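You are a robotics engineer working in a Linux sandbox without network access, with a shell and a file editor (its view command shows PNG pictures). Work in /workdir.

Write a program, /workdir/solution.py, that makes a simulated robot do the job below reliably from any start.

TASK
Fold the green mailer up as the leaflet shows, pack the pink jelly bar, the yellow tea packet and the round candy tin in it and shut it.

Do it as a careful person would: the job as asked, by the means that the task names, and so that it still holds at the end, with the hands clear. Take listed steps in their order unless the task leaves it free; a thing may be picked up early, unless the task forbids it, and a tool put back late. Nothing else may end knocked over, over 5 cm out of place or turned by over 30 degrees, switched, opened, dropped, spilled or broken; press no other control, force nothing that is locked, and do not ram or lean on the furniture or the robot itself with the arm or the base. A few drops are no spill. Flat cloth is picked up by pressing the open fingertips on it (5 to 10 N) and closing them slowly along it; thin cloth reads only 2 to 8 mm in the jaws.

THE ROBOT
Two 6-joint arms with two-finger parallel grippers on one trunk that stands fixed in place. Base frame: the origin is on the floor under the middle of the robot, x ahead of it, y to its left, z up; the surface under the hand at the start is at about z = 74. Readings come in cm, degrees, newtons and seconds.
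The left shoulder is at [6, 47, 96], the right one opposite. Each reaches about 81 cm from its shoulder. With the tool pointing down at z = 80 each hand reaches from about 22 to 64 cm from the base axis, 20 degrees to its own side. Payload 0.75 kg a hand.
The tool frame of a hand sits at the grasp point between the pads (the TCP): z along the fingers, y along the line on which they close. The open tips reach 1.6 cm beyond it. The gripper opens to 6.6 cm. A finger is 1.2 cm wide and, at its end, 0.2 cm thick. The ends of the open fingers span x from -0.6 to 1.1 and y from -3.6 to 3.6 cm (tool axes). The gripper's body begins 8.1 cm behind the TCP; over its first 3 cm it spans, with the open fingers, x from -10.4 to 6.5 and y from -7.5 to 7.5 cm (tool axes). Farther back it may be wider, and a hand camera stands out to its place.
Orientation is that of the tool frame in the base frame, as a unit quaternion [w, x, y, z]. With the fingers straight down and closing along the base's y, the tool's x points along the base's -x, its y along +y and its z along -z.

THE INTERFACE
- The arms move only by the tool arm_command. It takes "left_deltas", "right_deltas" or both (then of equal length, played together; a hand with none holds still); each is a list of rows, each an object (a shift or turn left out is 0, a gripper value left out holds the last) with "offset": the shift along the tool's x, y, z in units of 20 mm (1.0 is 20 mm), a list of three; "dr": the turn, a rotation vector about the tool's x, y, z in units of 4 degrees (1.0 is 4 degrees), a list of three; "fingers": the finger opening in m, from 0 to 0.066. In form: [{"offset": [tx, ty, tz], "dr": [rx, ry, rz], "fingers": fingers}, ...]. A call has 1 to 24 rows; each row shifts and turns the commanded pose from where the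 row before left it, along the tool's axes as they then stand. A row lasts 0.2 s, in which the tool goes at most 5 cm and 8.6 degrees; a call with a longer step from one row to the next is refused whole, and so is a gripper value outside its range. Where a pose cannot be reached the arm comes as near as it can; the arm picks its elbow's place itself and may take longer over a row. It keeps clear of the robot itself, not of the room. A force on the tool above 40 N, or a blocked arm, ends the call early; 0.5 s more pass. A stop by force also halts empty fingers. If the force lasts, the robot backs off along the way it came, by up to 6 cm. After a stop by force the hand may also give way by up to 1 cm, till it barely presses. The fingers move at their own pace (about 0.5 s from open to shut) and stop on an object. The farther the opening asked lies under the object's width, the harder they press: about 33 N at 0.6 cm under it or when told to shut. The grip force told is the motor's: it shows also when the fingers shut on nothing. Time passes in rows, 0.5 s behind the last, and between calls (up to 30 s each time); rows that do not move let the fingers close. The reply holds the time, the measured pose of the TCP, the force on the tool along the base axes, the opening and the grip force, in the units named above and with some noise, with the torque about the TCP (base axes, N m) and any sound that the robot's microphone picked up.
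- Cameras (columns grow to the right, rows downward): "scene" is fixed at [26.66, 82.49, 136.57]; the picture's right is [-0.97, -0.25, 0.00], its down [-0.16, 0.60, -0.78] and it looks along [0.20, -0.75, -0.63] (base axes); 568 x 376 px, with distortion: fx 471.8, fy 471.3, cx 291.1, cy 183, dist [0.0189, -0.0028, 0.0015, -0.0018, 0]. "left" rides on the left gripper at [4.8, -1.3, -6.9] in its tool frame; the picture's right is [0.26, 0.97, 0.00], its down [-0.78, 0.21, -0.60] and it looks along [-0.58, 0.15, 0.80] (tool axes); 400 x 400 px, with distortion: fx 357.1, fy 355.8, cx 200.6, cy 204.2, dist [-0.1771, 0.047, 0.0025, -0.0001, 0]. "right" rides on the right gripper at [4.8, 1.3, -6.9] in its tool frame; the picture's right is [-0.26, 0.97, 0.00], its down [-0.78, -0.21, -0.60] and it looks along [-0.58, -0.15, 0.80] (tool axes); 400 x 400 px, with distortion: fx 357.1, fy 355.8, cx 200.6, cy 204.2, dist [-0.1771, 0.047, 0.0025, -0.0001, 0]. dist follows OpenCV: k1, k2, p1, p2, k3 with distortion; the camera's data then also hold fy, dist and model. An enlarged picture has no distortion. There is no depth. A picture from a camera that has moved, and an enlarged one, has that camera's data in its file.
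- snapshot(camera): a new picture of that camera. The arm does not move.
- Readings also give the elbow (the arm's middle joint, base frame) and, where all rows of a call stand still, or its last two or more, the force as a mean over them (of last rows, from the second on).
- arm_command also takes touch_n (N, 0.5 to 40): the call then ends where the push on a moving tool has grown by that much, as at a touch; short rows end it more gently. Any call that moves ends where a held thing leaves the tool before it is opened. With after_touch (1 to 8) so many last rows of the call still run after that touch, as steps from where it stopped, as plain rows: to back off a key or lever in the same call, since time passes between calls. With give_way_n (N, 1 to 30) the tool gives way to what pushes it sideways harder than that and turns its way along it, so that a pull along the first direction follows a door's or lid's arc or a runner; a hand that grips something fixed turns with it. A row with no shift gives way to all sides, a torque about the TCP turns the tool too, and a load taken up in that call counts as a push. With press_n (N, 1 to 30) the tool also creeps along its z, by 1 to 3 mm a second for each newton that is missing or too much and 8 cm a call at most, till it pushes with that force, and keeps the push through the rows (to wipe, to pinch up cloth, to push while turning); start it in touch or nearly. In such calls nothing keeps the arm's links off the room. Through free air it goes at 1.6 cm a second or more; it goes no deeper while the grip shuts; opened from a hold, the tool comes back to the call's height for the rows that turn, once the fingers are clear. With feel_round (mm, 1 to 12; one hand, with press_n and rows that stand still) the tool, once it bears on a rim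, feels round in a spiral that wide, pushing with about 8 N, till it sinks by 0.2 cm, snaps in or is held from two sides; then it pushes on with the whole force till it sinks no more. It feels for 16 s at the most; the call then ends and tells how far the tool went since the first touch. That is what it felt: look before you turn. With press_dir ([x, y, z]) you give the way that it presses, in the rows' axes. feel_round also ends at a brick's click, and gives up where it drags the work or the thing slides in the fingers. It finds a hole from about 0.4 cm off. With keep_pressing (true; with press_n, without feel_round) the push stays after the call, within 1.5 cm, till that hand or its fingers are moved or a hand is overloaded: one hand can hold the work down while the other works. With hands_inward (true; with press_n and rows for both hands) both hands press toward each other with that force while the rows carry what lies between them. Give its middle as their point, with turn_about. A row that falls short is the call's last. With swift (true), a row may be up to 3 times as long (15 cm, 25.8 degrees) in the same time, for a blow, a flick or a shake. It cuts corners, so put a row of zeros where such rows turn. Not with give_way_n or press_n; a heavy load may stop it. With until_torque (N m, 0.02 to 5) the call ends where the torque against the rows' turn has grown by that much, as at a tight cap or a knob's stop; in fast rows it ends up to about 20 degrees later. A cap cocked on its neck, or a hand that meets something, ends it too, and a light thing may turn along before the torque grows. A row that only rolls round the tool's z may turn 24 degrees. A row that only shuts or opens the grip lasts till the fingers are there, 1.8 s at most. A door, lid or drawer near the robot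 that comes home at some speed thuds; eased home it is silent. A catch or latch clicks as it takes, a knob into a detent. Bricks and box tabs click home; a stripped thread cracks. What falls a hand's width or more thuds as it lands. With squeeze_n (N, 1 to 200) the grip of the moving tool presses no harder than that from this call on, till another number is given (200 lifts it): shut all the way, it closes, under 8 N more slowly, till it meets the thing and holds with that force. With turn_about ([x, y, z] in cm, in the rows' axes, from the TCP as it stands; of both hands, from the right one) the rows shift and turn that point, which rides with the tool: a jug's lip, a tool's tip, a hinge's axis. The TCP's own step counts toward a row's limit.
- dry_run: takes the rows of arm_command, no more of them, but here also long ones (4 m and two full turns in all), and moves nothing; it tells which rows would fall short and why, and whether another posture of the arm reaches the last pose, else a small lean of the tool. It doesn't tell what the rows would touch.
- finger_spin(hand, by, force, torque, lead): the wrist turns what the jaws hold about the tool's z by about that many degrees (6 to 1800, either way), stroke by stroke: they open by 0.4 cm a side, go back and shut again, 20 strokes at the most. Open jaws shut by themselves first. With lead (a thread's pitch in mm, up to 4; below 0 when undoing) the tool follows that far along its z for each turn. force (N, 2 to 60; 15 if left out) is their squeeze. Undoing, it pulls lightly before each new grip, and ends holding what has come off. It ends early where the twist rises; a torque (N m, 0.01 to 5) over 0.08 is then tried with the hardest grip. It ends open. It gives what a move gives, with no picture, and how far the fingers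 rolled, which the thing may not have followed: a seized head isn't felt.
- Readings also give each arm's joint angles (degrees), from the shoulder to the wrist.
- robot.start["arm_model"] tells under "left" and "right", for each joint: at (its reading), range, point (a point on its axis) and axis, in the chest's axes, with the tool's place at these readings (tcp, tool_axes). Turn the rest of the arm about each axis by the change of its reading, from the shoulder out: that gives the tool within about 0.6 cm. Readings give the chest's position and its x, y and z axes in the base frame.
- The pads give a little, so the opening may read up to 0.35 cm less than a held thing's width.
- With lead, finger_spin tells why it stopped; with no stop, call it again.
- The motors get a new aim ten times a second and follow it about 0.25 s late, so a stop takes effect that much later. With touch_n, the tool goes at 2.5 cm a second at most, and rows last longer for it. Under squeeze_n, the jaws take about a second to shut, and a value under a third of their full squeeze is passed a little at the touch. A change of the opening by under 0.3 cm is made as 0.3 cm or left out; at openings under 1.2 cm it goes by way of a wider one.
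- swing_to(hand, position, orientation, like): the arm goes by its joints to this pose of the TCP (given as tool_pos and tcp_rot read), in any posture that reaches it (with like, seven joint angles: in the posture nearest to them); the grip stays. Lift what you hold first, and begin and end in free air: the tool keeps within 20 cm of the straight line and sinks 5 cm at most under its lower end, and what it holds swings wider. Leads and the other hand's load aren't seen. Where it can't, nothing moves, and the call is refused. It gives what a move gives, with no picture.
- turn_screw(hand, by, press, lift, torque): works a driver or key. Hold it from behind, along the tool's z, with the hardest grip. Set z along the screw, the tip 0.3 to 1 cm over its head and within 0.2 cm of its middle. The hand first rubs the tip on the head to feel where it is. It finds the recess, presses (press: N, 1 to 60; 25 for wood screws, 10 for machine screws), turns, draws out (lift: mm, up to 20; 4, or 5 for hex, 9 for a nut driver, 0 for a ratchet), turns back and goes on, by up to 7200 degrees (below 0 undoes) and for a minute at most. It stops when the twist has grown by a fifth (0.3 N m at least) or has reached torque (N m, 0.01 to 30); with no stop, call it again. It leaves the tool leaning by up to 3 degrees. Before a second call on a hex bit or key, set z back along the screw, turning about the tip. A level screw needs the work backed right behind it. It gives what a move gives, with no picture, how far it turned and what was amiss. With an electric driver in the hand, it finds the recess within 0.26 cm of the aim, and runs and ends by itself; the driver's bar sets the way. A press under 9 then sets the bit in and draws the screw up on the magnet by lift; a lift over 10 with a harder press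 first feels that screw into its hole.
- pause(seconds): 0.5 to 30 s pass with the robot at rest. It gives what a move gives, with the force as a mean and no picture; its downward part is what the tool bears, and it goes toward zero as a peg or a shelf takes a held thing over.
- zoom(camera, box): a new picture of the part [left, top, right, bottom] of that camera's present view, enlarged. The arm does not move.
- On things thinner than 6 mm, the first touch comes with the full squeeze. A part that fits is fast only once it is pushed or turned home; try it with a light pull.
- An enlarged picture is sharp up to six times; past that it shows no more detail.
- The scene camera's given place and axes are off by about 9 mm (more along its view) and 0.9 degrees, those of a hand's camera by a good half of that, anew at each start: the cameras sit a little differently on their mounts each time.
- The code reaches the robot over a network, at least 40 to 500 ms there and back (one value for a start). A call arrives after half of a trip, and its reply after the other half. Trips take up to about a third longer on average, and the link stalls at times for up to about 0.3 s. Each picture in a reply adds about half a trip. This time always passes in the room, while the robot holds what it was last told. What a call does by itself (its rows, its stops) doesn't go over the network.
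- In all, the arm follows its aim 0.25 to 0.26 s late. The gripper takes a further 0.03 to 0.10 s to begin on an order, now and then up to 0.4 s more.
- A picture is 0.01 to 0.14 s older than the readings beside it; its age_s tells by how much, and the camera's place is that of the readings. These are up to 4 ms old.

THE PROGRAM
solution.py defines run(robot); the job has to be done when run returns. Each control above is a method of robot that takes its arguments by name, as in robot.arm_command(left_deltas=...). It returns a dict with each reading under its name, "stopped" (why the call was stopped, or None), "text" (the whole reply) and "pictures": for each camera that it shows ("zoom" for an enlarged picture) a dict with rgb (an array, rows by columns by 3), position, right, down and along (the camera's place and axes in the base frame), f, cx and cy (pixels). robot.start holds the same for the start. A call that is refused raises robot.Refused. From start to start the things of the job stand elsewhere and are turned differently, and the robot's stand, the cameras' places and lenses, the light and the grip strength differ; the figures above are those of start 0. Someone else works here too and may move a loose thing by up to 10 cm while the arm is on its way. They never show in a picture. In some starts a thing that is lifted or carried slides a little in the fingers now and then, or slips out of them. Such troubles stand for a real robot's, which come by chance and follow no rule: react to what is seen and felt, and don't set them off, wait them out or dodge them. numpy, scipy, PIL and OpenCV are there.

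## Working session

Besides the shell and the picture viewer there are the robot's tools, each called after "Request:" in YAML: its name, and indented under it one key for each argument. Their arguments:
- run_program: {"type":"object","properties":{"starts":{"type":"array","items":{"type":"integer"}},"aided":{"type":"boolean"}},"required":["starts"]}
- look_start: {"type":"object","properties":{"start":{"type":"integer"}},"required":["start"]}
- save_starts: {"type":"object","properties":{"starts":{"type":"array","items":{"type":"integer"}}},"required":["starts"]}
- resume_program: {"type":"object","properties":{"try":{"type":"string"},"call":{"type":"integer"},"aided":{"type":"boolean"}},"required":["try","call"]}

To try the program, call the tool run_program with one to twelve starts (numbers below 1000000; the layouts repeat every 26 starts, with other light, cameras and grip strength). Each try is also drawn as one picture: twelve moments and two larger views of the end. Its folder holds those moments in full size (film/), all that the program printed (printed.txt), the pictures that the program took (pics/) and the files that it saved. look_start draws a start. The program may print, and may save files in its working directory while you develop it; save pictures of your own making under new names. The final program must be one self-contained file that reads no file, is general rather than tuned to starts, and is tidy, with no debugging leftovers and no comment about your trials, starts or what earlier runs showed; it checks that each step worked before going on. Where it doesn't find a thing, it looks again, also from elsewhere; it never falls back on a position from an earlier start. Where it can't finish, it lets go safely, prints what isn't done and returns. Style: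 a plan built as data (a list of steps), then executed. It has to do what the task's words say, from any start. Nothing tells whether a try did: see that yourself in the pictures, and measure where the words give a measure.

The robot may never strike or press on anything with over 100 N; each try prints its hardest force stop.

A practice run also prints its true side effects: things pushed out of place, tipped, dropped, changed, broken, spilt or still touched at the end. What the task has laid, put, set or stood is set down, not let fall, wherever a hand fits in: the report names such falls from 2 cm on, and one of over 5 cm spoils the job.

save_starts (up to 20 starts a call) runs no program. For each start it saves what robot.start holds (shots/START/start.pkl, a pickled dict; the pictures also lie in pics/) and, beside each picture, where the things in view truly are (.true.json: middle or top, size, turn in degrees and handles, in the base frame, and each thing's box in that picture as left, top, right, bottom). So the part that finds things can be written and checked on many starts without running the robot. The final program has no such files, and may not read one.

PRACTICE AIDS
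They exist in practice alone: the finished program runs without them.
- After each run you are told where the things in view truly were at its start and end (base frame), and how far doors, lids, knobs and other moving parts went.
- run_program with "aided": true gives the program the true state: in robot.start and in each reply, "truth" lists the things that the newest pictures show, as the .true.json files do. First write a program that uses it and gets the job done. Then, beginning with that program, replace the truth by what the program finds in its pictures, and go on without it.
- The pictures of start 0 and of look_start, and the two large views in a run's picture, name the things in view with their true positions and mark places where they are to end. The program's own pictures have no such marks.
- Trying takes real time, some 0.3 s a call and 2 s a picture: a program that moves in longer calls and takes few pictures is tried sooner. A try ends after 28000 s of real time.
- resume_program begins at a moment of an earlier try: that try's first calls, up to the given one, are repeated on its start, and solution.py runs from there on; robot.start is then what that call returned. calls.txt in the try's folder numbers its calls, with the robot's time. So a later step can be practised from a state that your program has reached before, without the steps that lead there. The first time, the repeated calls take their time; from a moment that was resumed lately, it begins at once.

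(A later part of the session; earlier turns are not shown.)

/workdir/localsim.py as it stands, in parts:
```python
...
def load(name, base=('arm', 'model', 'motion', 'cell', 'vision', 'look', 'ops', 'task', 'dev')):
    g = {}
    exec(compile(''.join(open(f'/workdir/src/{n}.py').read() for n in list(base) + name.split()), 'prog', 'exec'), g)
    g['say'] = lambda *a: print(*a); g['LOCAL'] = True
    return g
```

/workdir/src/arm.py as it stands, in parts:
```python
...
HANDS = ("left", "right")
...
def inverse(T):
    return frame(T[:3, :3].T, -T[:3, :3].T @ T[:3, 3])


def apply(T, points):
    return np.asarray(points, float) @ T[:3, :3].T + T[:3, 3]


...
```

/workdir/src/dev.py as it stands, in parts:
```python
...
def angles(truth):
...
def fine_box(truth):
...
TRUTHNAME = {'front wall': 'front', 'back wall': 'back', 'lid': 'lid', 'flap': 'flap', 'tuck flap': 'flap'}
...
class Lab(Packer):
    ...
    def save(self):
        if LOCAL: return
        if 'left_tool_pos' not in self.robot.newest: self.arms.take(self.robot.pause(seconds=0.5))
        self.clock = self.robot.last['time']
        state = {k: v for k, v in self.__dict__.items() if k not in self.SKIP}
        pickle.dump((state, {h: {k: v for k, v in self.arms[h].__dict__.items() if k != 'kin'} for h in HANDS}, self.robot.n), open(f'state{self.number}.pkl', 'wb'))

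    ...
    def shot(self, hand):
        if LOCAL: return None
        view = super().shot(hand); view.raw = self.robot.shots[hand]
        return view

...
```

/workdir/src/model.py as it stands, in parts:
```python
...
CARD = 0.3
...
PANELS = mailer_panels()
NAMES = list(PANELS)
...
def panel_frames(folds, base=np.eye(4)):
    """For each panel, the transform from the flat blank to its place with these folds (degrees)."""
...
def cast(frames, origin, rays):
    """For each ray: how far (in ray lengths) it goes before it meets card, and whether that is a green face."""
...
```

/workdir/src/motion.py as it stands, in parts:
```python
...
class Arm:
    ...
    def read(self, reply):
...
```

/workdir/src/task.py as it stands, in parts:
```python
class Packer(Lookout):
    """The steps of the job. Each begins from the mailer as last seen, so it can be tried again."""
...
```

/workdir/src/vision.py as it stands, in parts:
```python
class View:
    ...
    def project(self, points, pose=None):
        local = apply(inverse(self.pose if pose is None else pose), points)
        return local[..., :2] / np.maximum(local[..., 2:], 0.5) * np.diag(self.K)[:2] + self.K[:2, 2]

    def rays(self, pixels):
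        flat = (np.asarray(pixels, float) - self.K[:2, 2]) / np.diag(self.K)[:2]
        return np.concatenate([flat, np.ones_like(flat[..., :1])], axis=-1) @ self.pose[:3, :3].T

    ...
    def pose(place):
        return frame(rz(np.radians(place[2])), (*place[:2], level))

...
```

```bash
cd /workdir; cat src/ops.py
```

```text
# A move is (hand, keys, options). With options None the hand travels through free air to its one key.
def cos(a):
    return np.cos(np.radians(a))


def sin(a):
    return np.sin(np.radians(a))


def to(hand, k):
    return hand, [k], None


def along(hand, keys, **options):
    return hand, list(keys), options


def press_on(hand, k, force):
    """Set a fingertip on the flat card and hold it down."""
    k = set_on(k, CARD, force)
    return [to(hand, moved(k, 2 * UP)), along(hand, [moved(k), k], step=0.8, rest=True)]


def lift_off(hand, k):
    return [along(hand, [moved(k), moved(k, 2.2 * UP)], step=1.0)]


def on_wall(end, radius, angle, y, off=0.0):
    """A point by the front (end -1) or back (end 1) wall, off cm outside its plane."""
    return end * (5.15 + radius * cos(angle) + off * sin(angle)), y, CARD / 2 + radius * sin(angle) - off * cos(angle)


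def flick_front(push, down):
    """Set a fingertip on the table before the front wall, push against its edge and take it up along its arc."""
    def at(angle, out=0.0, push=0, down=0):
        radial = np.array([-cos(angle), 0, sin(angle)])
        k = set_on(key((-5.15 + 0.3 * min(angle / 30, 1), -6.3, 0), 90, (-3, -28), OPEN, 1), 0)
        return moved(k, (5.9 + out) * radial, -radial * push - UP * down)

    return [to("right", moved(at(0, 0.8), 1.3 * UP)),
            along("right", [at(0, 0.8, 0, down), at(0, 0, 2, down), at(0, 0, push / 2, down), at(0, 0, push, down / 2)], step=0.5),
            along("right", [at(a, 0, np.interp(a, (20, 45), (push, 5))) for a in (0, 3, 6, 9, 12, 16, 20, *range(25, 66, 5))]),
            along("right", [at(65, 1.2), at(40, 2)])]


def crease_front():
    def at(radius, angle, back=-6, opening=3.5):
        return key(on_wall(-1, radius, angle, -5), 90, (back, -36), opening, 1)

    return [to("right", at(7, 12, -3, OPEN)),
            along("right", [at(5.4, 14, -3, OPEN), at(4.6, 32, -8, OPEN), at(4.2, 55, -10, OPEN), at(4.2, 90, -8, 5)], step=1.2),
            along("right", [at(4.4, a) for a in (104, 119, 134, 149, 153)], step=1.2),
            along("right", [at(4.7, 130), at(5.2, 95), at(8, 80)], step=2)]


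def about_front(k, angle):
    """The key turned inward about the front wall's crease."""
    return turned(k, (-5.15, 0, CARD / 2), (0, angle, 0))


def front_grip(hand, y, wall, lean=35, roll=-90):
    return about_front(mirror(key((-5.15, y, 2.8), roll, (0, lean)), side_of(hand)), wall - 90)


def side_grip(hand):
    return mirror(key((-0.8, 8.0, 4.0), 180, (-38, 0)), side_of(hand))


def drawn_back(k, distance, opening):
    return moved(k, -distance * key_pose(k)[:3, 2], opening=opening)


def pinch(hand, k):
    return [to(hand, drawn_back(k, 5.5, 3.8)), along(hand, [moved(k, opening=3.8), moved(k, opening=2), k, k], rest=True)]


def let_go(hand, k):
    return [along(hand, [k, moved(k, opening=3.4), drawn_back(k, 5.5, 3.4)])]


def lid_key(a, y=4.8, radius=11.8):
    return key(on_wall(1, radius, a, y), max(18 - a * 1.05, -92), (-15 + min(a, 60) * 0.25, 53 + min(a, 40) * 0.35), OPEN, 1)


def under_lid(grip):
    at = lid_key
    raised = turned(turned(grip, (25.9, 0, 0), (0, 9, 0)), (25.9, -6, 0), (4, 0, 0))
    return [to("left", moved(at(0, 14), 1.5 * UP)), along("right", [raised]),
            along("left", [at(1.5, 14), at(1.5, 9), at(2)]), along("right", [grip])]


def raise_back():
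    at = lid_key
    return [along("left", [at(a) for a in (8, 18, 32, 48)], step=2), along("left", [at(a) for a in (63, 75, 85, 93)], step=2),
            along("left", [at(a, 4) for a in (75, 55, 40)] + [at(38, 15)], step=3)]


def lay_back(rest):
    def at(a, y=3.8):
        return lid_key(a, y, 12.8)

    return [to("left", at(rest - 14, 15)), along("left", [at(rest - 14), at(rest + 5)], step=2),
            along("left", [at(a) for a in np.linspace(rest + 5, 105, 5)[1:]] + [lid_key(120)], step=2),
            along("left", [lid_key(132), lid_key(141)], step=2)]


def back_key(angle, lean, force=0):
    slant = (180 - angle) / 2
    return key(on_wall(1, 4.8, angle, -4.5, 0.15), 0, (5, -lean), push=(-force * sin(slant), 0, -force * cos(slant)))


def ease_back():
    return [along("left", [lid_key(a) for a in (125, 105, 88, 74)] + [lid_key(74, 15)], step=3)]


DRAW_BY = (0, 11), (3, 11), (-3, 11), (8, 10), (0, 17), (-3, 17), (15, 6), (-8, 10)
HOLD_FLAT = key((3, -5.3, 0), 0, (12, 32))
HOLD_FRONT = key((3.7, 3, 0), 0, (15, 32))
HOLD_BACK = key((-1, -2.5, 0), 180, (-12, -38))
HOLD_STRIP = key((0, -15.5, 0), 90, (0, -42), OPEN)


def fold_in(hand, place, start, spare):
    """Sweep a panel inward with one finger, and squeeze it against the panel that it hangs on till the fingers are
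    spare cm apart. place(angle, depth, reach, opening) gives the key for a fingertip so far from their crease."""
    def at(angle, radius, behind=1.3):
        depth = radius * sin(angle) - 0.2 * cos(angle)
        return place(angle, depth, radius * cos(angle) + 0.6 * sin(angle), max(depth + 0.15 + behind, 0))

    shut = place(180, spare / 2 + 0.2, -2.8, spare)
    return [to(hand, at(start - 28, 5.4)),
            along(hand, [at(a, 3.25) for a in np.linspace(start - 24, 72, 8)], step=1.0),
            along(hand, [at(100, 3.1, 1.0), at(125, 3.0, 0.5)], step=1.0),
            along(hand, [at(150, 2.9, 0.1)] + [shut] * 4, step=1.2),
            along(hand, [at(140, 3.0, 0.8), at(100, 3.3), at(65, 5.3, 1.2)], step=2)]


def from_side(hand, end, hinge, heights, leans, pivot, tilt):
    """For fold_in on an upright crease of a panel that stands at the front (end -1) or back (end 1),
    tilted outward about a pivot this high."""
    def place(angle, depth, reach, opening):
        height, lean = (np.interp(angle, (70, 165), ends) for ends in (heights, leans))
        k = key((end * (5.15 - depth), hinge + reach, height), -90, (0, lean), opening, -end)
        return mirror(turned(k, (end * 5.15, 0, pivot), (0, end * tilt, 0)), side_of(hand))

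    return place


def fold_ear(hand, end, wall, start=0):
    return fold_in(hand, from_side(hand, end, 8.0, (1.8, 2.8), (42, 57), CARD / 2, 90 - wall), start, 0.85)


def right_back(hand, start):
    """Push the back wall upright from behind with the outer finger."""
    def at(angle, away=0):
        k = drawn_back(key(on_wall(1, 4.4, 90, 7.0, 0.15), -90, (0, 55), OPEN, 1), away, OPEN)
        return mirror(turned(k, (5.15, 0, CARD / 2), (0, 90 - angle, 0)), side_of(hand))

    return [to(hand, at(start - 12, 4)), along(hand, [at(start - 12), at(96), at(96), at(start - 8), at(start - 8, 4)], step=1.0)]


def fold_wing(hand, lid, start=42):
    return fold_in(hand, from_side(hand, 1, 7.2, (10.6, 11.3), (62, 70), 5.95, -lid), start, 0)


def bend_wing(hand, lid, start=0, most=88):
    def at(angle, opening=0, away=0):
        k = drawn_back(key((5.15, 7.2 + 2.9, 5.95 + 5.9), -90, (0, 46)), away, opening)
        k = turned(turned(k, (5.15, 7.2, 0), (0, 0, angle)), (5.15, 0, 5.95), (0, -lid, 0))
        return mirror(k, side_of(hand))

    back = 0.56 * most - 6
    return [to(hand, at(start, 5, 4.5)), along(hand, [at(start, 5), at(start, 2), at(start), at(start)], rest=True),
            along(hand, [at(a) for a in np.linspace(start, most, 8)[1:]]),
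            along(hand, [at(a) for a in np.linspace(most, back, 4)[1:]] + [at(back, 3), at(back, 3, 4.5)], step=2)]


def rock(hand, grip, side, top=55):
    def at(angle):
        return turned(moved(grip, -0.2 * UP * (angle > 0)), (0, side * 8.33, 0), (-side * angle, 0, 0))

    return [along(hand, [at(a) for a in np.linspace(0, top, 7)[1:]], step=2),
            along(hand, [at(a) for a in np.linspace(top, 0, 5)[1:]], step=3),
            along(hand, [moved(grip, opening=1.6)] * 3 + [grip] * 3, rest=True)]


def strip_key(hand, y, z, lean, roll, opening=0, push=0):
    """The inner finger's tip by a side wall."""
    return mirror(key((-0.6, y, z), roll, (-4 - (roll + 174) / 15, lean), opening, 1, (0, 0, -push)), side_of(hand))


def astride(hand, y, z, outer_z, outer_y=8.45, push=0):
    lean = np.degrees(np.arctan2(z - outer_z, outer_y - y))
    return strip_key(hand, y, z, lean, -172 + 0.6 * lean, min(np.hypot(z - outer_z, outer_y - y), OPEN), push)


def raise_strip(hand):
    def at(angle, radius, lean):
        return strip_key(hand, 8.33 + radius * cos(angle), 0.15 + radius * sin(angle), lean, -174 + 1.8 * lean)

    return [to(hand, at(7, 14, 40)),
            along(hand, [at(8, 10.5, 40), at(25, 10, 42), at(45, 9.8, 40), at(65, 9.6, 35), at(85, 9.6, 28)], step=2)]


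def curl_strip(hand):
    def at(angle, radius, lean, opening=0):
        return strip_key(hand, 8.0 + radius * cos(angle), 5.95 + radius * sin(angle), lean, -174 + 1.8 * lean, opening)

    return [along(hand, [at(110, 3.8, 24), at(135, 4.0, 15, 3), astride(hand, 4.2, 7.8, 7.0, 10.7),
                         astride(hand, 3.7, 6.4, 5.0, 9.9), astride(hand, 3.6, 5.8, 4.7, 8.6)], step=1.2)]


def take_curled(hand, outer, slope):
    """Come astride a strip that is curled already, its inner wall at this slope, and set its outer wall up."""
    def at(part, spare=0.15):
        a, b = outer + part * (90 - outer), slope + part * (185 - slope)
        y, z = 8.33 + 5.8 * cos(a) + 0.6 * cos(b - 50), 0.15 + 5.8 * sin(a) + 0.6 * sin(b - 50)
        return astride(hand, y + 3.5 * cos(b) + spare * sin(b), z + 3.5 * sin(b) - spare * cos(b),
                       0.15 + 4.7 * sin(a) - spare * cos(a), 8.33 + 4.7 * cos(a) + spare * sin(a))

    return [to(hand, drawn_back(at(0, 0.8), 3.5, at(0, 0.8)[OPENING])),
            along(hand, [at(0, 0.8), at(0), at(0.33), at(0.67), at(1), astride(hand, 3.6, 5.8, 4.7, 8.6)], step=1.0)]


def roll_strip(hand):
    return [along(hand, [astride(hand, 3.7, 4.8, 4.1), astride(hand, 4.0, 3.6, 3.3), astride(hand, 4.5, 2.5, 2.5),
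                         astride(hand, 5.2, 1.5, 1.7)], step=0.8)]


def close_strip(hand):
    return [along(hand, [astride(hand, 6.0, 1.7, 1.9), astride(hand, 6.8, 2.1, 2.2, 8.4), astride(hand, 7.5, 2.6, 2.6, 8.2),
                         astride(hand, 7.5, 2.8, 2.8, 8.2)], step=0.6)]


def seat_tab(hand, opening=0.8):
    def at(z, push):
        return astride(hand, 7.9 - opening / 2, z, z, 7.9 + opening / 2, push)

    return [along(hand, [at(3.4, 0)] * 2), along(hand, [at(2.2, 8), at(1.4, 10)], step=0.4)]


def lower_strip(hand, width):
    return [along(hand, [astride(hand, 8.45 - width, 2.6, 2.6), astride(hand, 8.45 - width, 1.4, 1.6)])]


def leave_strip(hand):
    return [along(hand, [astride(hand, 6.4, 2.6, 2.6, 9.6), astride(hand, 6.4, 8, 8, 9.6)], step=2)]


def on_lid(angle, s, y, off=0.0):
    """A point s cm from the lid's crease and off cm outside its plane; the lid stands upright at angle 0."""
    return 5.15 - s * sin(angle) + off * cos(angle), y, 5.95 + s * cos(angle) + off * sin(angle)


def open_lid(hand, start=0, end=-50):
    def at(angle, off=-0.4):
        return mirror(key(on_lid(angle, 8, 4.5, off), -130, (-30 - 0.3 * angle, 42)), side_of(hand))

    return [to(hand, at(start, -2.5)), along(hand, [at(a) for a in np.linspace(start, end, 5)], step=2),
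            along(hand, [at(end / 2), at(0, -1)], step=3)]


def on_flap(lid, flap, d, y, off=0.0):
    x, _, z = on_lid(lid, 9.85, y)
    return x - d * sin(lid + flap) + off * cos(lid + flap), y, z + d * cos(lid + flap) + off * sin(lid + flap)


def fold_flap(hand, lid, most=112):
    def at(angle, y=4.2, opening=0):
        k = key((5.15, y, 5.95 + 9.85 + 2.8), 90, (0, 82), opening)
        k = turned(turned(k, (5.15, 0, 5.95 + 9.85), (0, -angle, 0)), (5.15, 0, 5.95), (0, -lid, 0))
        return mirror(k, side_of(hand))

    back = 0.56 * most - 6
    return [to(hand, at(0, 9.5, 5)), along(hand, [at(0, opening=5), at(0, opening=2), at(0), at(0)], rest=True),
            along(hand, [at(a) for a in np.linspace(0, most, 9)[1:]]),
            along(hand, [at(a) for a in np.linspace(most, back, 4)[1:]] + [at(back, opening=3), at(back, 9.5, 3)], step=2)]


def lid_grip(hand, lid, flap, d=3.2, s=6.6, off=0.15):
    """One fingertip on the flap, d cm from their crease, and the other on the lid."""
    front, back = np.array(on_flap(lid, flap, d, 0.5, off)), np.array(on_lid(lid, s, 0.5, off))
    x, _, z = back - front
    k = key(back, -90, (0, 20), np.hypot(x, z), 1)
    return mirror(turned(k, back, (0, -np.degrees(np.arctan2(z, x)), 0)), side_of(hand))


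def tip_lid(hand, lid, flap, most=124):
    def at(*place):
        return lid_grip(hand, *place)

    return [to(hand, at(lid, flap, 3.0, 8.0, 1.3)),
            along(hand, [at(lid, flap, 3.2, 7.8), at(lid + 14, flap + 8, 3.2, 7.4), at(14, 85, 3.2, 6.8)], step=1.0),
            along(hand, [at(20, 105), at(24, most), at(25, most)], step=1.0)]


def shut_lid(hand, most=124):
    def at(*place):
        return lid_grip(hand, *place)

    return [along(hand, [at(a, most) for a in (34, 42, 50)], step=1.0), along(hand, [at(58, most), at(66, most)], step=0.8)]


def press_lid(hand):
    def at(angle, s, pitch, opening, off=0.15, push=0):
        point = on_lid(angle, s, 0.5, off)
        return mirror(turned(key(point, -90, (0, 20), opening, 1, (0, 0, -push)), point, (0, -pitch, 0)), side_of(hand))

    return [along(hand, [at(69, 6.6, 24, 3.9), at(72, 6.8, 8, 5)], step=0.8),
            along(hand, [at(80, 7, -4, 5.5), at(90, 7, -8, 5.5, push=4), at(93, 7, -8, 5.5, push=8)], step=0.6),
            along(hand, [at(90, 7, -8, 5.5), at(90, 7, -8, 5.5, 4)], step=0.8)]


def item_key(x, y, z, opening):
    return key((x, y, z + 0.4), 180, (-22, 0), opening)


def put_in(size, y, level):
    """Lower a held thing into the mailer, slide it up to the back wall and let go."""
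    def at(x, z, opening=0):
        return item_key(x, y, level + z, opening)

    x, wide = min(4.2 - size[0] / 2, 1.0), size[1] + 0.6
    last = x + (1.1 if size[0] > 7 else 0)
    return [to("right", at(x, 8.5 - level)), along("right", [at(x, 3), at(x, 0.6), at(last, 0.4), at(last, -0.1)], step=1.2, rest=True),
            along("right", [at(last, -0.1, wide)], grip=wide), along("right", [at(x, 8.5 - level, wide)], step=2.5, squeeze_n=200)]
```

```bash
cd /workdir; cat src/task.py
```

```text
class Packer(Lookout):
    """The steps of the job. Each begins from the mailer as last seen, so it can be tried again."""

    def __init__(self, robot):
        super().__init__(robot)
        self.attempt = 0
        self.by_side = False
        self.front_rest = 0
        self.items = {}
        self.packed = []

    def press(self, hand, k, force):
        self.play(press_on(hand, k, force))
        self.staying.add(hand)

    def lift(self, hand):
        self.play(lift_off(hand, self.keys[hand]))
        self.staying.discard(hand)

    def grip_key(self, hand, by_side=False, *style):
        y = 1.5 if self.folds[hand + " front ear"] > 30 else 4.5
        return side_grip(hand) if by_side else front_grip(hand, y, self.folds["front"], *style)

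    def take(self, hand, k, by_side=False):
        self.play(pinch(hand, k))
        self.holder, self.by_side, self.front_rest = hand, by_side, self.folds["front"]
        self.staying.add(hand)
        self.check_grip()
        self.look()
        self.regrip(hand)

    def check_grip(self):
        arm, (thin, thick) = self.arms[self.holder], (0.55, 1.25) if self.by_side else (0.1, 0.5)
        if not thin < arm.width < thick or arm.grip < 15:
            raise Trouble(f"the {self.holder} hand has no grip on the mailer")

    def release(self):
        if self.holder:
            self.play(let_go(self.holder, self.keys[self.holder]))
            self.staying.discard(self.holder)
            self.holder = None

    def set_front(self, angle):
        """Lean the gripped front wall to this angle."""
        k = self.keys[self.holder]
        x, _, z = key_pose(k)[:3, 1]
        self.follow(self.holder, [about_front(k, angle - np.degrees(np.arctan2(x, z)) % 180)], turn=3, rest=True)
        self.folds["front"] = angle

    def best_place(self, moves, hands):
        """Where these hands, keeping their places on the mailer, should draw it for these moves; and the room there."""
        grips = {hand: self.keys[hand] for hand in hands}
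        return self.spot([to(hand, k) for hand, k in grips.items()] + moves, grips)

    def bring(self, moves, followed=False):
        """With the hand that grips it, bring the mailer to where these moves have room; says whether it moved."""
        hands = [self.holder, other(self.holder)][:1 + followed]
        place, _ = self.best_place(moves, hands)
        if np.all(place == self.place()):
            return False
        self.drag(place, hands)
        return True

    def make_room(self, moves):
        """Leave the mailer standing free where these moves have room."""
        enough = min(1.0, self.spot(moves)[1] - 0.3)
        for _ in range(3):
            if self.holder:
                self.bring(let_go(self.holder, self.keys[self.holder]) + moves)
                self.release()
                self.look("front")
            if self.room(moves) >= enough:
                break
            place, room = self.spot(moves)
            options = [(hand, self.grip_key(hand, False, lean, roll)) for lean in (35, 15, 0, 50) for roll in (-90, 90) for hand in HANDS]
            rooms = [min(self.room(pinch(hand, k)) + 0.3, self.way_room(place[None], {hand: k})[0],
                         self.room(pinch(hand, k), place[None])[0] + 0.5, 2) - n / 30 for n, (hand, k) in enumerate(options)]
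            if max(rooms) < -0.3:
                rooms = [self.room(pinch(hand, k)) for hand, k in options]
            self.take(*options[np.argmax(rooms)])
            enough -= 0.3
        self.release()

    def hold(self, hand, work, wall=None, by_side=False):
        """Have this hand hold the mailer, by the side wall or with the front wall at this angle, at a place where
        the moves that work(grip) gives have room."""
        def planned(k, wall_now):
            final = k if wall is None else about_front(k, wall - wall_now)
            return [along(hand, [final])] + work(final)

        k, held = self.grip_key(hand, by_side), self.keys[hand]
        anew = pinch(hand, k) + planned(k, self.folds["front"])
        if (self.holder, self.by_side) != (hand, by_side) or gap(key_pose(k), key_pose(held))[1] > 12 or (
                self.best_place(planned(held, self.folds["front"]), [hand])[1] < min(0.4, self.spot(anew)[1] - 0.5)):
            self.make_room(anew if self.spot(anew)[1] > 0.6 else pinch(hand, k))
            self.take(hand, self.grip_key(hand, by_side), by_side)
        self.check_grip()
        self.regrip(hand)
        if wall is not None:
            self.set_front(wall)
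        if self.bring(work(self.keys[hand])):
            self.look()

    def work(self, holder, moves, wall=None, by_side=False):
        """Hold the mailer and make these moves, which are worked out anew from the last look."""
        self.hold(holder, moves, wall, by_side)
        self.play(moves(self.keys[holder]))

    def explore(self):
        for hand in HANDS:
            self.arms.settle(hand)
        views = [View(self.robot.snapshot(camera=name)["pictures"][name]) for name in ("scene", *HANDS)]
        place, seen = find_blank(views, (38, 5), 28, range(-180, 180, 4))
        self.box = standing(place)
        self.leaflet_x = max(59, self.card_points()[:, 0].max())
        views = self.calibrate()
        self.table_x, self.leaflet_x, self.board = survey(views, self.box)
        self.things["board"] = apply(self.board, slab(BOARD))

    def slide(self, place):
        """Press the flat blank with a fingertip of each hand that reaches it and draw it toward a place."""
        way, keys = self.way_to(place), {}
        for hand in HANDS:
            options = [press_on(hand, mirror(key((x, y, 0), 0, (5, lean)), side_of(hand)), 9)
                       for x, y in DRAW_BY for lean in (12, 27, 40)]
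            rooms = [min(self.hand_rooms(hand, moves, way).min(), 1.5) - n / 40 for n, moves in enumerate(options)]
            if max(rooms) > -0.4:
                keys[hand] = options[np.argmax(rooms)]
        if len(keys) < 2:
            hand = "right" if "right" in keys else "left"
            keys = {hand: press_on(hand, mirror(key((3, 0, 0), 0, (5, 20)), side_of(hand)), 9)}
            place = np.r_[place[:2], self.place()[2]]
        for hand, moves in keys.items():
            self.play(moves)
        self.drag(place, list(keys), 0)
        for hand in keys:
            self.lift(hand)

    def start_front(self):
        push, down = ((10, 2), (8, 1.5), (12, 2), (9, 4))[self.attempt % 4]
        moves = press_on("left", HOLD_FLAT, 18) + flick_front(push, down) + press_on("left", HOLD_FRONT, 15) + crease_front()
        for enough in (1.2, 0.6, 0.3, 0):
            place, _ = self.spot(moves, None, range(-5, 21, 5), enough)
            if np.all(place == self.place()):
                break
            self.slide(place)
            self.look()
        self.press("left", HOLD_FLAT, 18)
        self.follow("left", [moved(self.keys["left"], push=(-4, 0, -18))])
        self.look()
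        self.play(flick_front(push, down))
        self.lift("left")

    def crease_front(self):
        self.press("left", HOLD_FRONT, 15)
        self.look()
        self.play(crease_front())
        self.lift("left")

    def raise_back(self):
        self.hold("right", lambda grip: under_lid(grip) + press_on("right", HOLD_BACK, 15) + raise_back(), self.folds["front"] + 8)
        self.play(under_lid(self.keys["right"]))
        self.release()
        self.press("right", HOLD_BACK, 15)
        self.play(raise_back())
        self.lift("right")

    def crease_back(self):
        def pressing(lean):
            return [to("right", back_key(112, lean)), along("right", [back_key(160, lean)])]

        rest, hold = self.folds["back"], press_on("right", HOLD_STRIP, 16)
        self.make_room(hold + lay_back(rest) + pressing(40) + ease_back())
        self.press("right", HOLD_STRIP, 16)
        self.play(lay_back(self.folds["back"]))
        self.staying.add("left")
        self.lift("right")
        self.folds["back"] = 138
        self.look("back")
        start = self.folds["back"]
        lean = max((32, 40, 48, 24, 56), key=lambda lean: min(self.room(pressing(lean)), 1))
        self.play([to("right", back_key(start - 25, lean)), along("right", [back_key(start, lean)], step=1.0)])
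        for stage in range(1, 12):
            self.follow("right", [back_key(start + 3 * stage, lean, min(4 + 1.5 * stage, 20))] * 2, step=1.0)
            tip = apply(inverse(self.box) @ self.arms["right"].true, cuboid((-0.35, 0.85), (-0.2, 0.2), TIP[2:]))
            pressed = np.degrees(np.arctan2(tip[:, 2] - CARD, tip[:, 0] - 5.15)).max()
            if pressed > 161 + 2 * self.attempt or np.linalg.norm(self.arms["right"].force) > 34:
                break
        self.follow("right", [back_key(start, lean), back_key(start - 25, lean)], step=1.0)
        self.press("right", HOLD_STRIP, 16)
        self.play(ease_back())
        self.staying.discard("left")
        self.lift("right")
        self.folds.update({"left back ear": -25, "right back ear": -25})

    def fold_ears(self, hand):
        def moves(_):
            ears = [(end, self.folds[wall], self.folds[f"{hand} {wall} ear"]) for end, wall in ((1, "back"), (-1, "front"))]
            return sum((fold_ear(hand, end, 87 if end < 0 else wall, ear) for end, wall, ear in ears if ear < 84), [])

        self.work(other(hand), moves, 87)

    def start_side(self, side):
        """Roll the mailer onto this side's strip, which starts the outer wall's fold."""
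        def moves(grip):
            return rock(hand, grip, side_of(side), 62 + 3 * self.attempt)

        hand = other(side)
        self.hold(hand, moves, self.front_rest + 4 * (self.folds[hand + " inner"] < 60) if self.holder else None)
        self.make_way(hand, [], self.card_points()[::9] + 14 * UP)
        self.play(moves(self.keys[hand]))

    def roll_side(self, hand):
        outer, slope = np.cumsum([self.folds[f"{hand} {part}"] for part in ("outer", "top", "inner")])[[0, 2]]
        first, then = (raise_strip(hand), curl_strip(hand)) if slope < 125 else (take_curled(hand, outer, slope), [])
        if self.folds["back"] < 87:
            first = right_back(hand, self.folds["back"]) + first
        rest = then + roll_strip(hand) + close_strip(hand) + seat_tab(hand) + leave_strip(hand)
        whole = self.spot([to(other(hand), front_grip(other(hand), 1.5, 88))] + first + rest)[1] > 0.4
        self.hold(other(hand), lambda _: first + rest * int(whole), 88.5)
        self.play(first)
        if not whole:
            self.bring(rest, followed=True)
        self.arms.text = ""
        self.play(then + roll_strip(hand))
        for opening in (0.8, 0.7, 0.85, 0.8):
            self.play(close_strip(hand))
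            if self.arms[hand].width < 1.2:
                self.play(seat_tab(hand, opening))
            if "click" in self.arms.text:
                break
            self.play(lower_strip(hand, self.arms[hand].width + 0.3))
        self.play(leave_strip(hand))

    def open_lid(self):
        self.work("left", lambda _: open_lid("right", self.folds["lid"]))

    def fold_flap(self):
        self.work("left", lambda _: fold_flap("right", self.folds["lid"]), by_side=True)

    def bend_wing(self, hand):
        def moves(_):
            return bend_wing(hand, self.folds["lid"], self.folds[hand + " wing"])

        self.hold(other(hand), lambda grip: moves(grip) + fold_wing(hand, self.folds["lid"]), by_side=True)
        self.play(moves(None))

    def fold_wing(self, hand):
        self.work(other(hand), lambda _: fold_wing(hand, self.folds["lid"], self.folds[hand + " wing"]), by_side=True)

    def shut_lid(self):
        def tip():
            return tip_lid("left", self.folds["lid"], self.folds["flap"])

        rest = shut_lid("left") + press_lid("left")
        self.hold("right", lambda grip: let_go("right", grip) + tip() + rest, by_side=True)
        self.play(tip())
        self.release()
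        self.folds.update(lid=25, flap=124)
        self.park("right")
        self.play(rest)

    def level_at(self, point):
        """The height of what a thing at this point would stand on."""
        if np.all(np.abs(apply(inverse(self.board), point)[:2]) < np.array(BOARD[:2]) / 2):
            return TABLE_Z + BOARD[2]
        return TABLE_Z + CARD * np.all(np.abs(apply(inverse(self.box), point)[:2]) < (5.15, 7.6))

    def note(self, view, name, near, span):
        """Look for an item in a view and keep its pose; says whether it is there."""
        pose = find_item(view, name, near, span, self.level_at(near))
        if pose is not None and pose[2, 3] != self.level_at(pose[:3, 3]):
            pose = find_item(view, name, pose[:3, 3], 4, self.level_at(pose[:3, 3]))
        if pose is not None:
            self.items[name] = pose
            self.things[name] = apply(pose, slab(ITEMS[name]))
        return pose is not None

    def find(self, name):
        """Look from above: over the board, round it, and on the way to the mailer."""
        board, box = self.board[:3, 3], self.box[:3, 3]
        for target in (board, (board + box) / 2, box, board + (-10, 0, 0), board + (10, 0, 0), board + (0, -12, 0)):
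            with suppress(Trouble):
                self.turn_to("right", target, FROM_ABOVE)
                view = self.shot("right")
                for neighbour in set(ITEMS) - set(self.packed) - {name}:
                    self.note(view, neighbour, target, 20)
                if self.note(view, name, target, 20):
                    return
        raise Trouble(f"the {name} is not found")

    def grasp(self, name):
        """The hand's pose for the best of the ways to take an item."""
        arm, size = self.arms["right"], ITEMS[name]
        cloud = np.vstack([self.card_points(), *(points for thing, points in self.things.items() if thing not in (name, "board"))])
        options = []
        for turn, tilt in product(range(0, 360, 20 if name == "candy tin" else 180), (0, -10, 10, -18, 18)):
            hold = frame(rx(np.radians(tilt)), (0, 0, 0.4 + abs(tilt) / 20)) @ key_pose(item_key(0, 0, -0.4, 0))
            pose = self.items[name] @ frame(rz(np.radians(turn))) @ hold
            if all(arm.allows(arm.kin.solve(frame(p=up * UP) @ pose), OPEN) for up in (0, 8)):
                twist = abs(np.degrees(arm.kin.solve(pose)[5]))
                clear = min(self.clearance("right", pose, min(size[1] + 2.2, OPEN), cloud), 0.8)
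                options.append((clear - abs(tilt) / 20 - twist / 400, pose))
        if not options:
            raise Trouble(f"the {name} is out of reach")
        return max(options, key=lambda option: option[0])[1]

    def pick(self, name):
        """Come down on an item, looking at it on the way, and lift it."""
        arm, size = self.arms["right"], ITEMS[name]
        self.idle.discard("right")
        for _ in range(4):
            before = self.items[name]
            self.reach("right", frame(p=5 * UP) @ self.grasp(name), OPEN)
            if not self.note(self.shot("right"), name, before[:3, 3], 5):
                self.find(name)
            elif gap(before, self.items[name])[0] < 1.2:
                break
        pose = self.grasp(name)
        opening = min(size[1] + 2.2, OPEN)
        self.arms.play({"right": line(arm.true, frame(p=2.5 * UP) @ pose, 1.5) + line(frame(p=2.5 * UP) @ pose, pose, 1.0)},
                       {"right": opening})
        self.arms.play({"right": [pose] * 2}, {"right": 0}, rest=False, squeeze_n=4.5)
        for _ in range(3):
            if arm.width > size[1] + 0.1:
                self.arms.take(self.robot.pause(seconds=1))
        self.things.pop(name)
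        self.arms.play({"right": line(pose, frame(p=2.5 * UP) @ pose, 1.3)}, rest=False)

    def check_held(self, name):
        if not -0.7 < self.arms["right"].width - ITEMS[name][1] < 0.5:
            raise Trouble(f"the {name} is not in the hand")

    def pack(self, name, y, level):
        size = ITEMS[name]
        self.make_room(put_in(size, y, level) + pinch("left", side_grip("left")))
        self.find(name)
        self.pick(name)
        self.check_held(name)
        body = apply(inverse(key_pose(item_key(0, 0, 0, 0))), block(size))
        self.load["right"] = hull_planes(body), body
        self.staying.add("right")
        self.look()
        for move in put_in(size, y, level):
            if self.arms["right"].opening == 0:
                self.check_held(name)
            self.play([move])
        self.load.clear()
        self.staying.discard("right")
        self.packed.append(name)

    def verify(self, goal):
        if goal:
            self.folds.update({name: expected for name, (expected, _, _) in goal.items()})
            self.look(*goal)
        for name, (_, low, high) in goal.items():
            if not low <= self.folds[name] <= high:
                raise Trouble(f"the {name} panel stands at {self.folds[name]:.0f} degrees")

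    def back_off(self, hand):
        """Open the fingers a little and draw the hand away from whatever it touches."""
        arm = self.arms[hand]
        start, inward = arm.true, unit((arm.kin.shoulder - arm.true[:3, 3]) * [1, 1, 0])
        for shift in (UP - 6 * start[:3, 2], 6 * UP, 5 * UP + 3 * inward, 5 * UP + (3, 0, 0)):
            with suppress(Trouble):
                self.arms.play({hand: [start] * 3 + line(start, frame(p=shift) @ start, 1.5)},
                               {hand: arm.width + 2}, squeeze_n=200)
                break
        self.idle.add(hand)

    def let_all_go(self):
        for hand in sorted(set(HANDS) - self.idle, key=lambda hand: hand in self.staying):
            self.back_off(hand)
        self.holder = None
        self.staying.clear()
        self.load.clear()


def locked(side):
    return {f"{side} outer": (90, 84, 96), f"{side} top": (82, 65, 105), f"{side} inner": (96, 75, 115)}


def ears(side):
    return {f"{side} {wall} ear": (88, 83, 110) for wall in ("front", "back")}


# Each step: what it does, its method and arguments, and the folds that must be seen after it (expected, least, most).
PLAN = [
    ("find the mailer and the board", Packer.explore, (), {}),
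    ("start the front wall's fold", Packer.start_front, (), {"front": (23, 16, 110)}),
    ("fold the front wall up", Packer.crease_front, (), {"front": (77, 62, 100)}),
    ("start the back wall's fold", Packer.raise_back, (), {"back": (40, 28, 100)}),
    ("fold the back wall up", Packer.crease_back, (), {"back": (89, 82, 97)}),
    ("fold the left ears in", Packer.fold_ears, ("left",), ears("left")),
    ("fold the right ears in", Packer.fold_ears, ("right",), ears("right")),
    ("start the right side wall's fold", Packer.start_side, ("right",), {"right outer": (25, 16, 100)}),
    ("roll the right side wall in and lock it", Packer.roll_side, ("right",), locked("right")),
    ("lean the lid back", Packer.open_lid, (), {"lid": (-14, -30, -6)}),
    ("start the left side wall's fold", Packer.start_side, ("left",), {"left outer": (25, 16, 100)}),
    ("roll the left side wall in and lock it", Packer.roll_side, ("left",), locked("left")),
    ("pack the jelly bar", Packer.pack, ("jelly bar", 2.8, CARD), {}),
    ("pack the tea packet", Packer.pack, ("tea packet", -2.3, CARD), {}),
    ("pack the candy tin", Packer.pack, ("candy tin", 0, 2.1), {}),
    ("fold the flap in", Packer.fold_flap, (), {"flap": (57, 40, 80)}),
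    ("start the right wing's fold", Packer.bend_wing, ("right",), {"right wing": (43, 30, 110)}),
    ("fold the right wing in", Packer.fold_wing, ("right",), {"right wing": (92, 84, 115)}),
    ("start the left wing's fold", Packer.bend_wing, ("left",), {"left wing": (43, 30, 110)}),
    ("fold the left wing in", Packer.fold_wing, ("left",), {"left wing": (92, 84, 115)}),
    ("shut the lid", Packer.shut_lid, (), {"lid": (90, 85, 100)}),
]


def carry_out(packer, step, arguments, goal):
    """Try a step a few times; gives what was amiss the last time, or None once it has worked."""
    for packer.attempt in range(6):
        try:
            if packer.attempt and packer.board is not None:
                packer.look(*goal)
            step(packer, *arguments)
            packer.verify(goal)
            return None
        except (Trouble, packer.robot.Refused) as trouble:
            amiss = trouble
            packer.let_all_go()
    return amiss


def run(robot):
    packer = Packer(robot)
    for number, (_, *step) in enumerate(PLAN):
        if amiss := carry_out(packer, *step):
            print(f"Stopped: {amiss}. Not done: " + "; ".join(words for words, *_ in PLAN[number:]) + ".")
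            break
    for hand in HANDS:
        with suppress(Trouble):
            packer.park(hand)
```

```bash
cd /workdir; cat devlib.py mk.sh; cat runs/061_start7/log.txt | cut -c1-150; python - <<'E'
import pickle,glob
for f in sorted(glob.glob('runs/06[01]*/looks.pkl')):
    n=0
    with open(f,'rb') as h:
        while True:
            try: pickle.load(h); n+=1
            except EOFError: break
    print(f,n)
E
nproc; free -g
```

```text
import sys,pickle,json,glob
import numpy as np
np.set_printoptions(precision=2,suppress=True,linewidth=170)
src=''.join(open(f'/workdir/src/{n}.py').read() for n in ['arm','model','motion','cell','vision','look','ops','task','dev'])
exec(src)
from PIL import Image, ImageDraw
def fine_box(truth):
    B=truth_box(truth); P=[];Q=[]
    ref={'back wall':(5.15,0),'front wall':(-5.15,0),'lid':(10.95,0)}
    for n,s in(('left',1),('right',-1)):
        ref.update({n+' outer wall':(0,s*8.33),n+' wall top':(0,s*14.13),n+' inner wall':(0,s*14.79),n+' back ear':(8.13,s*8),n+' front ear':(-8.13,s*8)})
    for t in truth:
        if t['name'][13:] in ref: P.append(ref[t['name'][13:]]);Q.append(t['pivot'][:2])
    P=np.array(P);Q=np.array(Q);p=P-P.mean(0);q=Q-Q.mean(0)
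    a=np.arctan2((p[:,0]*q[:,1]-p[:,1]*q[:,0]).sum(),(p*q).sum())
    return frame(rz(a),[*(Q.mean(0)-rz(a)[:2,:2]@P.mean(0)),74])
def overlay(view,frames,match=None,s=1):
    im=cv2.resize(view.rgb,None,fx=s,fy=s,interpolation=cv2.INTER_CUBIC).copy()
    if match is None: match=match_edges(view,frames,3)
    T=np.array([frames[n] for n in NAMES])[EDGE_PANEL]
    above = np.einsum("ni,ni->n", T[:, :3, 2], view.pose[:3,3] - T[:, :3, 3]) > CARD / 2
    px=view.project(np.einsum('nij,nj->ni',T,np.c_[EDGE_POINT,np.where(above,CARD,0),np.ones(len(T))])[:,:3])
    for k in match[4]:
        cv2.circle(im,tuple(np.round((px[k]+.5)*s-.5).astype(int)),1,(255,0,0) if k in match[0] else (0,0,255),-1)
    return im
def sheet(ims,cols,path='/workdir/v/a.png'):
    h=max(i.shape[0] for i in ims);w=max(i.shape[1] for i in ims)
    W=np.zeros((h*((len(ims)+cols-1)//cols),w*cols,3),np.uint8)
    for k,i in enumerate(ims): W[h*(k//cols):h*(k//cols)+i.shape[0],w*(k%cols):w*(k%cols)+i.shape[1]]=i
    Image.fromarray(W).save(path)
def loadpic(p):
    c=json.load(open(p[:-4]+'.json')); c['rgb']=np.array(Image.open(p).convert('RGB')); return c
#!/bin/bash
# usage: ./mk.sh "arguments of develop()"   or   ./mk.sh final
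cd /workdir/src
if [ "$1" = final ]; then cat arm.py model.py motion.py cell.py vision.py look.py ops.py task.py > ../solution.py; exit; fi
cat arm.py model.py motion.py cell.py vision.py look.py ops.py task.py dev.py $2 > ../solution.py
printf "\n\ndef run(robot):\n    develop(robot, $1)\n" >> ../solution.py
miss [ 0.08 -0.13] -0.5
found [38.82  9.97 32.45] 26.25 67.0 [ 44.  -21.5] [-0.2  0.1  0.1 -0.4 -1.5 -4.2] [-1.5 -0.  -0.5  3.2  1.9  0.3]
0 [0] find the mailer and the boar x1 t=98 cpu=8 [39 10 32] 
1 [53] start the front wall's fold x1 t=174 cpu=10 [39 11  9] f=25
2 [85] fold the front wall up x1 t=203 cpu=11 [40 11 11] f=71
3 [100] start the back wall's fold x1 t=255 cpu=13 [39 13  1] b=42
4 [125] fold the back wall up x1 t=339 cpu=15 [ 40  16 -16] b=92
5 [168] fold the left ears in x1 t=378 cpu=16 [ 40  16 -16] lfe=89 lbe=91
6 [187] fold the right ears in x1 t=428 cpu=17 [38 14  1] rfe=88 rbe=89
7 [214] start the right side wall's  x1 t=454 cpu=18 [ 46   9 -27] ro=25
8 [224] roll the right side wall in  x1 t=496 cpu=19 [40  8 -4] ro=90 rt=81 ri=98
9 [243] lean the lid back x1 t=515 cpu=20 [ 43  12 -15] l=-14
10 [255] start the left side wall's f x1 t=550 cpu=21 [39 -1 44] lo=25
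11 [273] roll the left side wall in a x1 t=583 cpu=22 [44 -1  0] lo=90 lt=81 li=98
12 [290] pack the jelly bar x1 t=627 cpu=23 [44 -3 -1] 
13 [312] pack the tea packet x1 t=655 cpu=24 [45 -3 -1] 
14 [327] pack the candy tin x1 t=688 cpu=25 [45 -3  0] 
15 [343] fold the flap in x1 t=728 cpu=26 [45 -3  0] fl=57
16 [358] start the right wing's fold x1 t=746 cpu=27 [45 -3  0] rw=43
17 [366] fold the right wing in x1 t=763 cpu=27 [45 -3  1] rw=92
18 [375] start the left wing's fold x1 t=798 cpu=28 [46 -3  1] lw=43
19 [392] fold the left wing in x1 t=815 cpu=28 [46 -3 -1] lw=92
20 [401] shut the lid x1 t=860 cpu=29 [37  5 29] l=90
end [36.5, 5.0, 74.1] -60.0 t0 bw=91 fw=89 l=91 rbe=90 rfe=89 riw=99 rlw=91 row=90 rwt=80 tf=88
runs/060_start0/looks.pkl 3
runs/060_start17/looks.pkl 14
runs/060_start6/looks.pkl 38
runs/061_start0/looks.pkl 34
runs/061_start1/looks.pkl 12
runs/061_start14/looks.pkl 54
runs/061_start17/looks.pkl 28
runs/061_start21/looks.pkl 35
runs/061_start22/looks.pkl 43
runs/061_start3/looks.pkl 21
runs/061_start4/looks.pkl 20
runs/061_start6/looks.pkl 60
runs/061_start7/looks.pkl 42
2
               total        used        free      shared  buff/cache   available
Mem:               3           0           3           0           0           3
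Swap:              0           0           0
```

```bash
cd /workdir; cat > looklib.py <<'E'
exec(''.join(open(f'/workdir/src/{n}.py').read() for n in ['arm','model','motion','cell','vision','look','ops','task','dev']))
import pickle,glob
from PIL import Image
np.set_printoptions(precision=2,suppress=True,linewidth=170)
def stream(f):
    with open(f,'rb') as h:
        while True:
            try: yield pickle.load(h)
            except EOFError: return
class Dummy:
    Refused=RuntimeError
    def __init__(s,start): s.start=start
def packer(run):
    c=Packer(Dummy(pickle.load(open(f'/workdir/runs/{run}/start.pkl','rb'))))
    st,arms,_=pickle.load(open(f'/workdir/runs/{run}/state1.pkl','rb'))
    c.__dict__.update(st)
    for h in HANDS: c.arms[h].offset=arms[h]['offset']
    return c
def setup(c,L):
    views=[]
    for h,raw in L['raws'].items():
        for a in HANDS: c.arms[a].read(raw); c.arms[a].opening=c.arms[a].width
        c.robot.snapshot=lambda camera: raw
        views.append(c.shot(h))
    c.box,c.folds,c.staying,c.holder,c.by_side,c.keys=L['box'].copy(),dict(L['folds']),set(L['staying']),L['holder'],L['by_side'],dict(L['keys'])
    return views
def true_of(L):
    return L['shift']@fine_box(L['truth']), {TRUTHNAME[k]:v for k,v in angles(L['truth']).items()}
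def outline(view,frames,s=1,col=(255,0,0),im=None):
    if im is None: im=cv2.resize(view.rgb,None,fx=s,fy=s,interpolation=cv2.INTER_CUBIC).copy()
    for n in NAMES:
        P=apply(frames[n],np.insert(np.array(PANELS[n][3]),2,CARD/2,axis=1))
        P=np.vstack([np.linspace(a,b,max(int(np.linalg.norm(a-b)*3),2)) for a,b in zip(P,np.roll(P,-1,axis=0))])
        px=view.project(P); d,_=cast(frames,view.pose[:3,3],view.rays(px))
        own=(P-view.pose[:3,3])@view.pose[:3,2]
        for p in px[d>own-0.8]: cv2.circle(im,tuple(np.round((p+.5)*s-.5).astype(int)),0,col,-1)
    return im
def sheet(ims,cols,path='/workdir/v/a.png'):
    h=max(i.shape[0] for i in ims);w=max(i.shape[1] for i in ims)
    W=np.zeros((h*((len(ims)+cols-1)//cols),w*cols,3),np.uint8)
    for k,i in enumerate(ims): W[h*(k//cols):h*(k//cols)+i.shape[0],w*(k%cols):w*(k%cols)+i.shape[1]]=i
    Image.fromarray(W).save(path)
E
cat > t_v1.py <<'E'
exec(open('looklib.py').read())
run=sys.argv[1]; c=packer(run); Ls=list(stream(f'runs/{run}/looks.pkl'))
for k,L in enumerate(Ls):
    B,f=true_of(L); d=inverse(L['box'])@B
    print(k,L['number'],''.join(h[0] for h in L['raws']),L['holder'] and L['holder'][0],[p[:1]+p.split()[-1][:2] for p in L['parts']],d[:2,3].round(1),round(np.degrees(np.arctan2(d[1,0],d[0,0]))),{n:round(v-L['folds'][n]) for n,v in f.items() if abs(v-L['folds'][n])>4},[t['tilt'] for t in L['truth'] if t['name']=='green mailer'])
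E
python t_v1.py 061_start7
```

```text
0 1 lr None [] [-0.4  0.1] 2 {} [0]
1 1 r None [] [ 0. -0.] 0 {} [0]
2 1 lr None ['ffr'] [-0.2  0.2] 1 {} [0]
3 2 r None [] [0.  0.1] 0 {} [0]
4 2 lr None ['ffr'] [ 0.3 -0. ] 2 {'front': -6} [0]
5 3 l r [] [0.2 0.1] 0 {} [0]
6 3 l r [] [-0. -0.] 0 {} [1]
7 3 lr None ['bba'] [ 0.2 -0.7] -2 {'left wing': 11, 'front': -9} [0]
8 4 l r [] [0. 0.] -1 {} [0]
9 4 rl None ['ffr'] [0.1 0. ] 0 {} [0]
10 4 r None ['bba'] [-0.1 -0.1] 0 {'lid': 10, 'left back ear': -5} [0]
11 4 lr None ['bba'] [-1.  -0.4] -1 {'lid': -9, 'right back ear': -32} [0]
12 5 l r [] [ 0.2 -0. ] 0 {} [0]
13 5 l r ['lea', 'lea'] [0.1 0. ] 0 {'back': -6} [1]
14 6 rl None ['ffr'] [0.3 0. ] 1 {'front': -16} [0]
15 6 r l [] [ 0.3 -0. ] 0 {} [0]
16 6 r l [] [0.2 0. ] 0 {} [0]
17 6 r l ['rea', 'rea'] [0.1 0.2] 1 {} [0]
18 7 r l ['rou'] [-0.4 -0.6] -1 {} [0]
19 8 r l [] [0. 0.] -1 {} [0]
20 8 r l ['rou', 'rto', 'rin'] [0. 0.] 0 {'back': 6} [0]
21 9 r l [] [-0.  0.] 0 {} [1]
22 9 r l ['lli'] [0.  0.1] 0 {} [1]
23 10 lr None ['ffr'] [0.  0.1] 0 {} [0]
24 10 l r [] [ 0.2 -0. ] 0 {} [0]
25 10 l r ['lou'] [ 0.  -0.1] 0 {} [0]
26 11 l r [] [ 0. -0.] 0 {} [1]
27 11 l r ['lou', 'lto', 'lin'] [-0.   0.1] 0 {} [0]
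28 12 rl None ['ffr'] [ 0. -0.] 0 {} [0]
29 12 l None [] [ 0. -0.] 0 {} [0]
30 13 l None [] [0.5 0.1] 0 {} [0]
31 14 l None [] [-0.1 -0.1] 1 {} [0]
32 15 r l [] [0.2 0.1] 0 {} [0]
33 15 r l ['ffl'] [0.1 0.1] 1 {} [0]
34 16 r l ['rwi'] [-0.1 -0. ] 0 {} [0]
35 17 r l ['rwi'] [0.3 0.2] 1 {} [0]
36 18 lr None ['ffr'] [ 0.  -0.3] 0 {} [0]
37 18 l r [] [ 0.1 -0.1] 0 {} [0]
38 18 l r ['lwi'] [ 0.1 -0. ] 0 {} [0]
39 19 l r ['lwi'] [ 0.4 -0.2] -2 {} [0]
40 20 l r [] [-0.4  0.3] 1 {} [0]
41 20 lr None ['lli'] [0.  0.4] -1 {} [0]
```

```bash
cd /workdir; cat > t_v2.py <<'E'
exec(open('looklib.py').read())
run=sys.argv[1]; c=packer(run); Ls=list(stream(f'runs/{run}/looks.pkl')); ims=[]
for k in map(int,sys.argv[2:]):
    L=Ls[k]; B,f=true_of(L); views=setup(c,L)
    for v in views:
        im=outline(v,panel_frames({**L['folds'],**f},B)); cv2.putText(im,f'{k} {v.hand}',(5,15),0,0.5,(255,255,0)); ims.append(im)
sheet(ims,4)
E
python t_v2.py 061_start7 1 4 10 11 13 17 20 24 27 31
```

```text
(no output)
```

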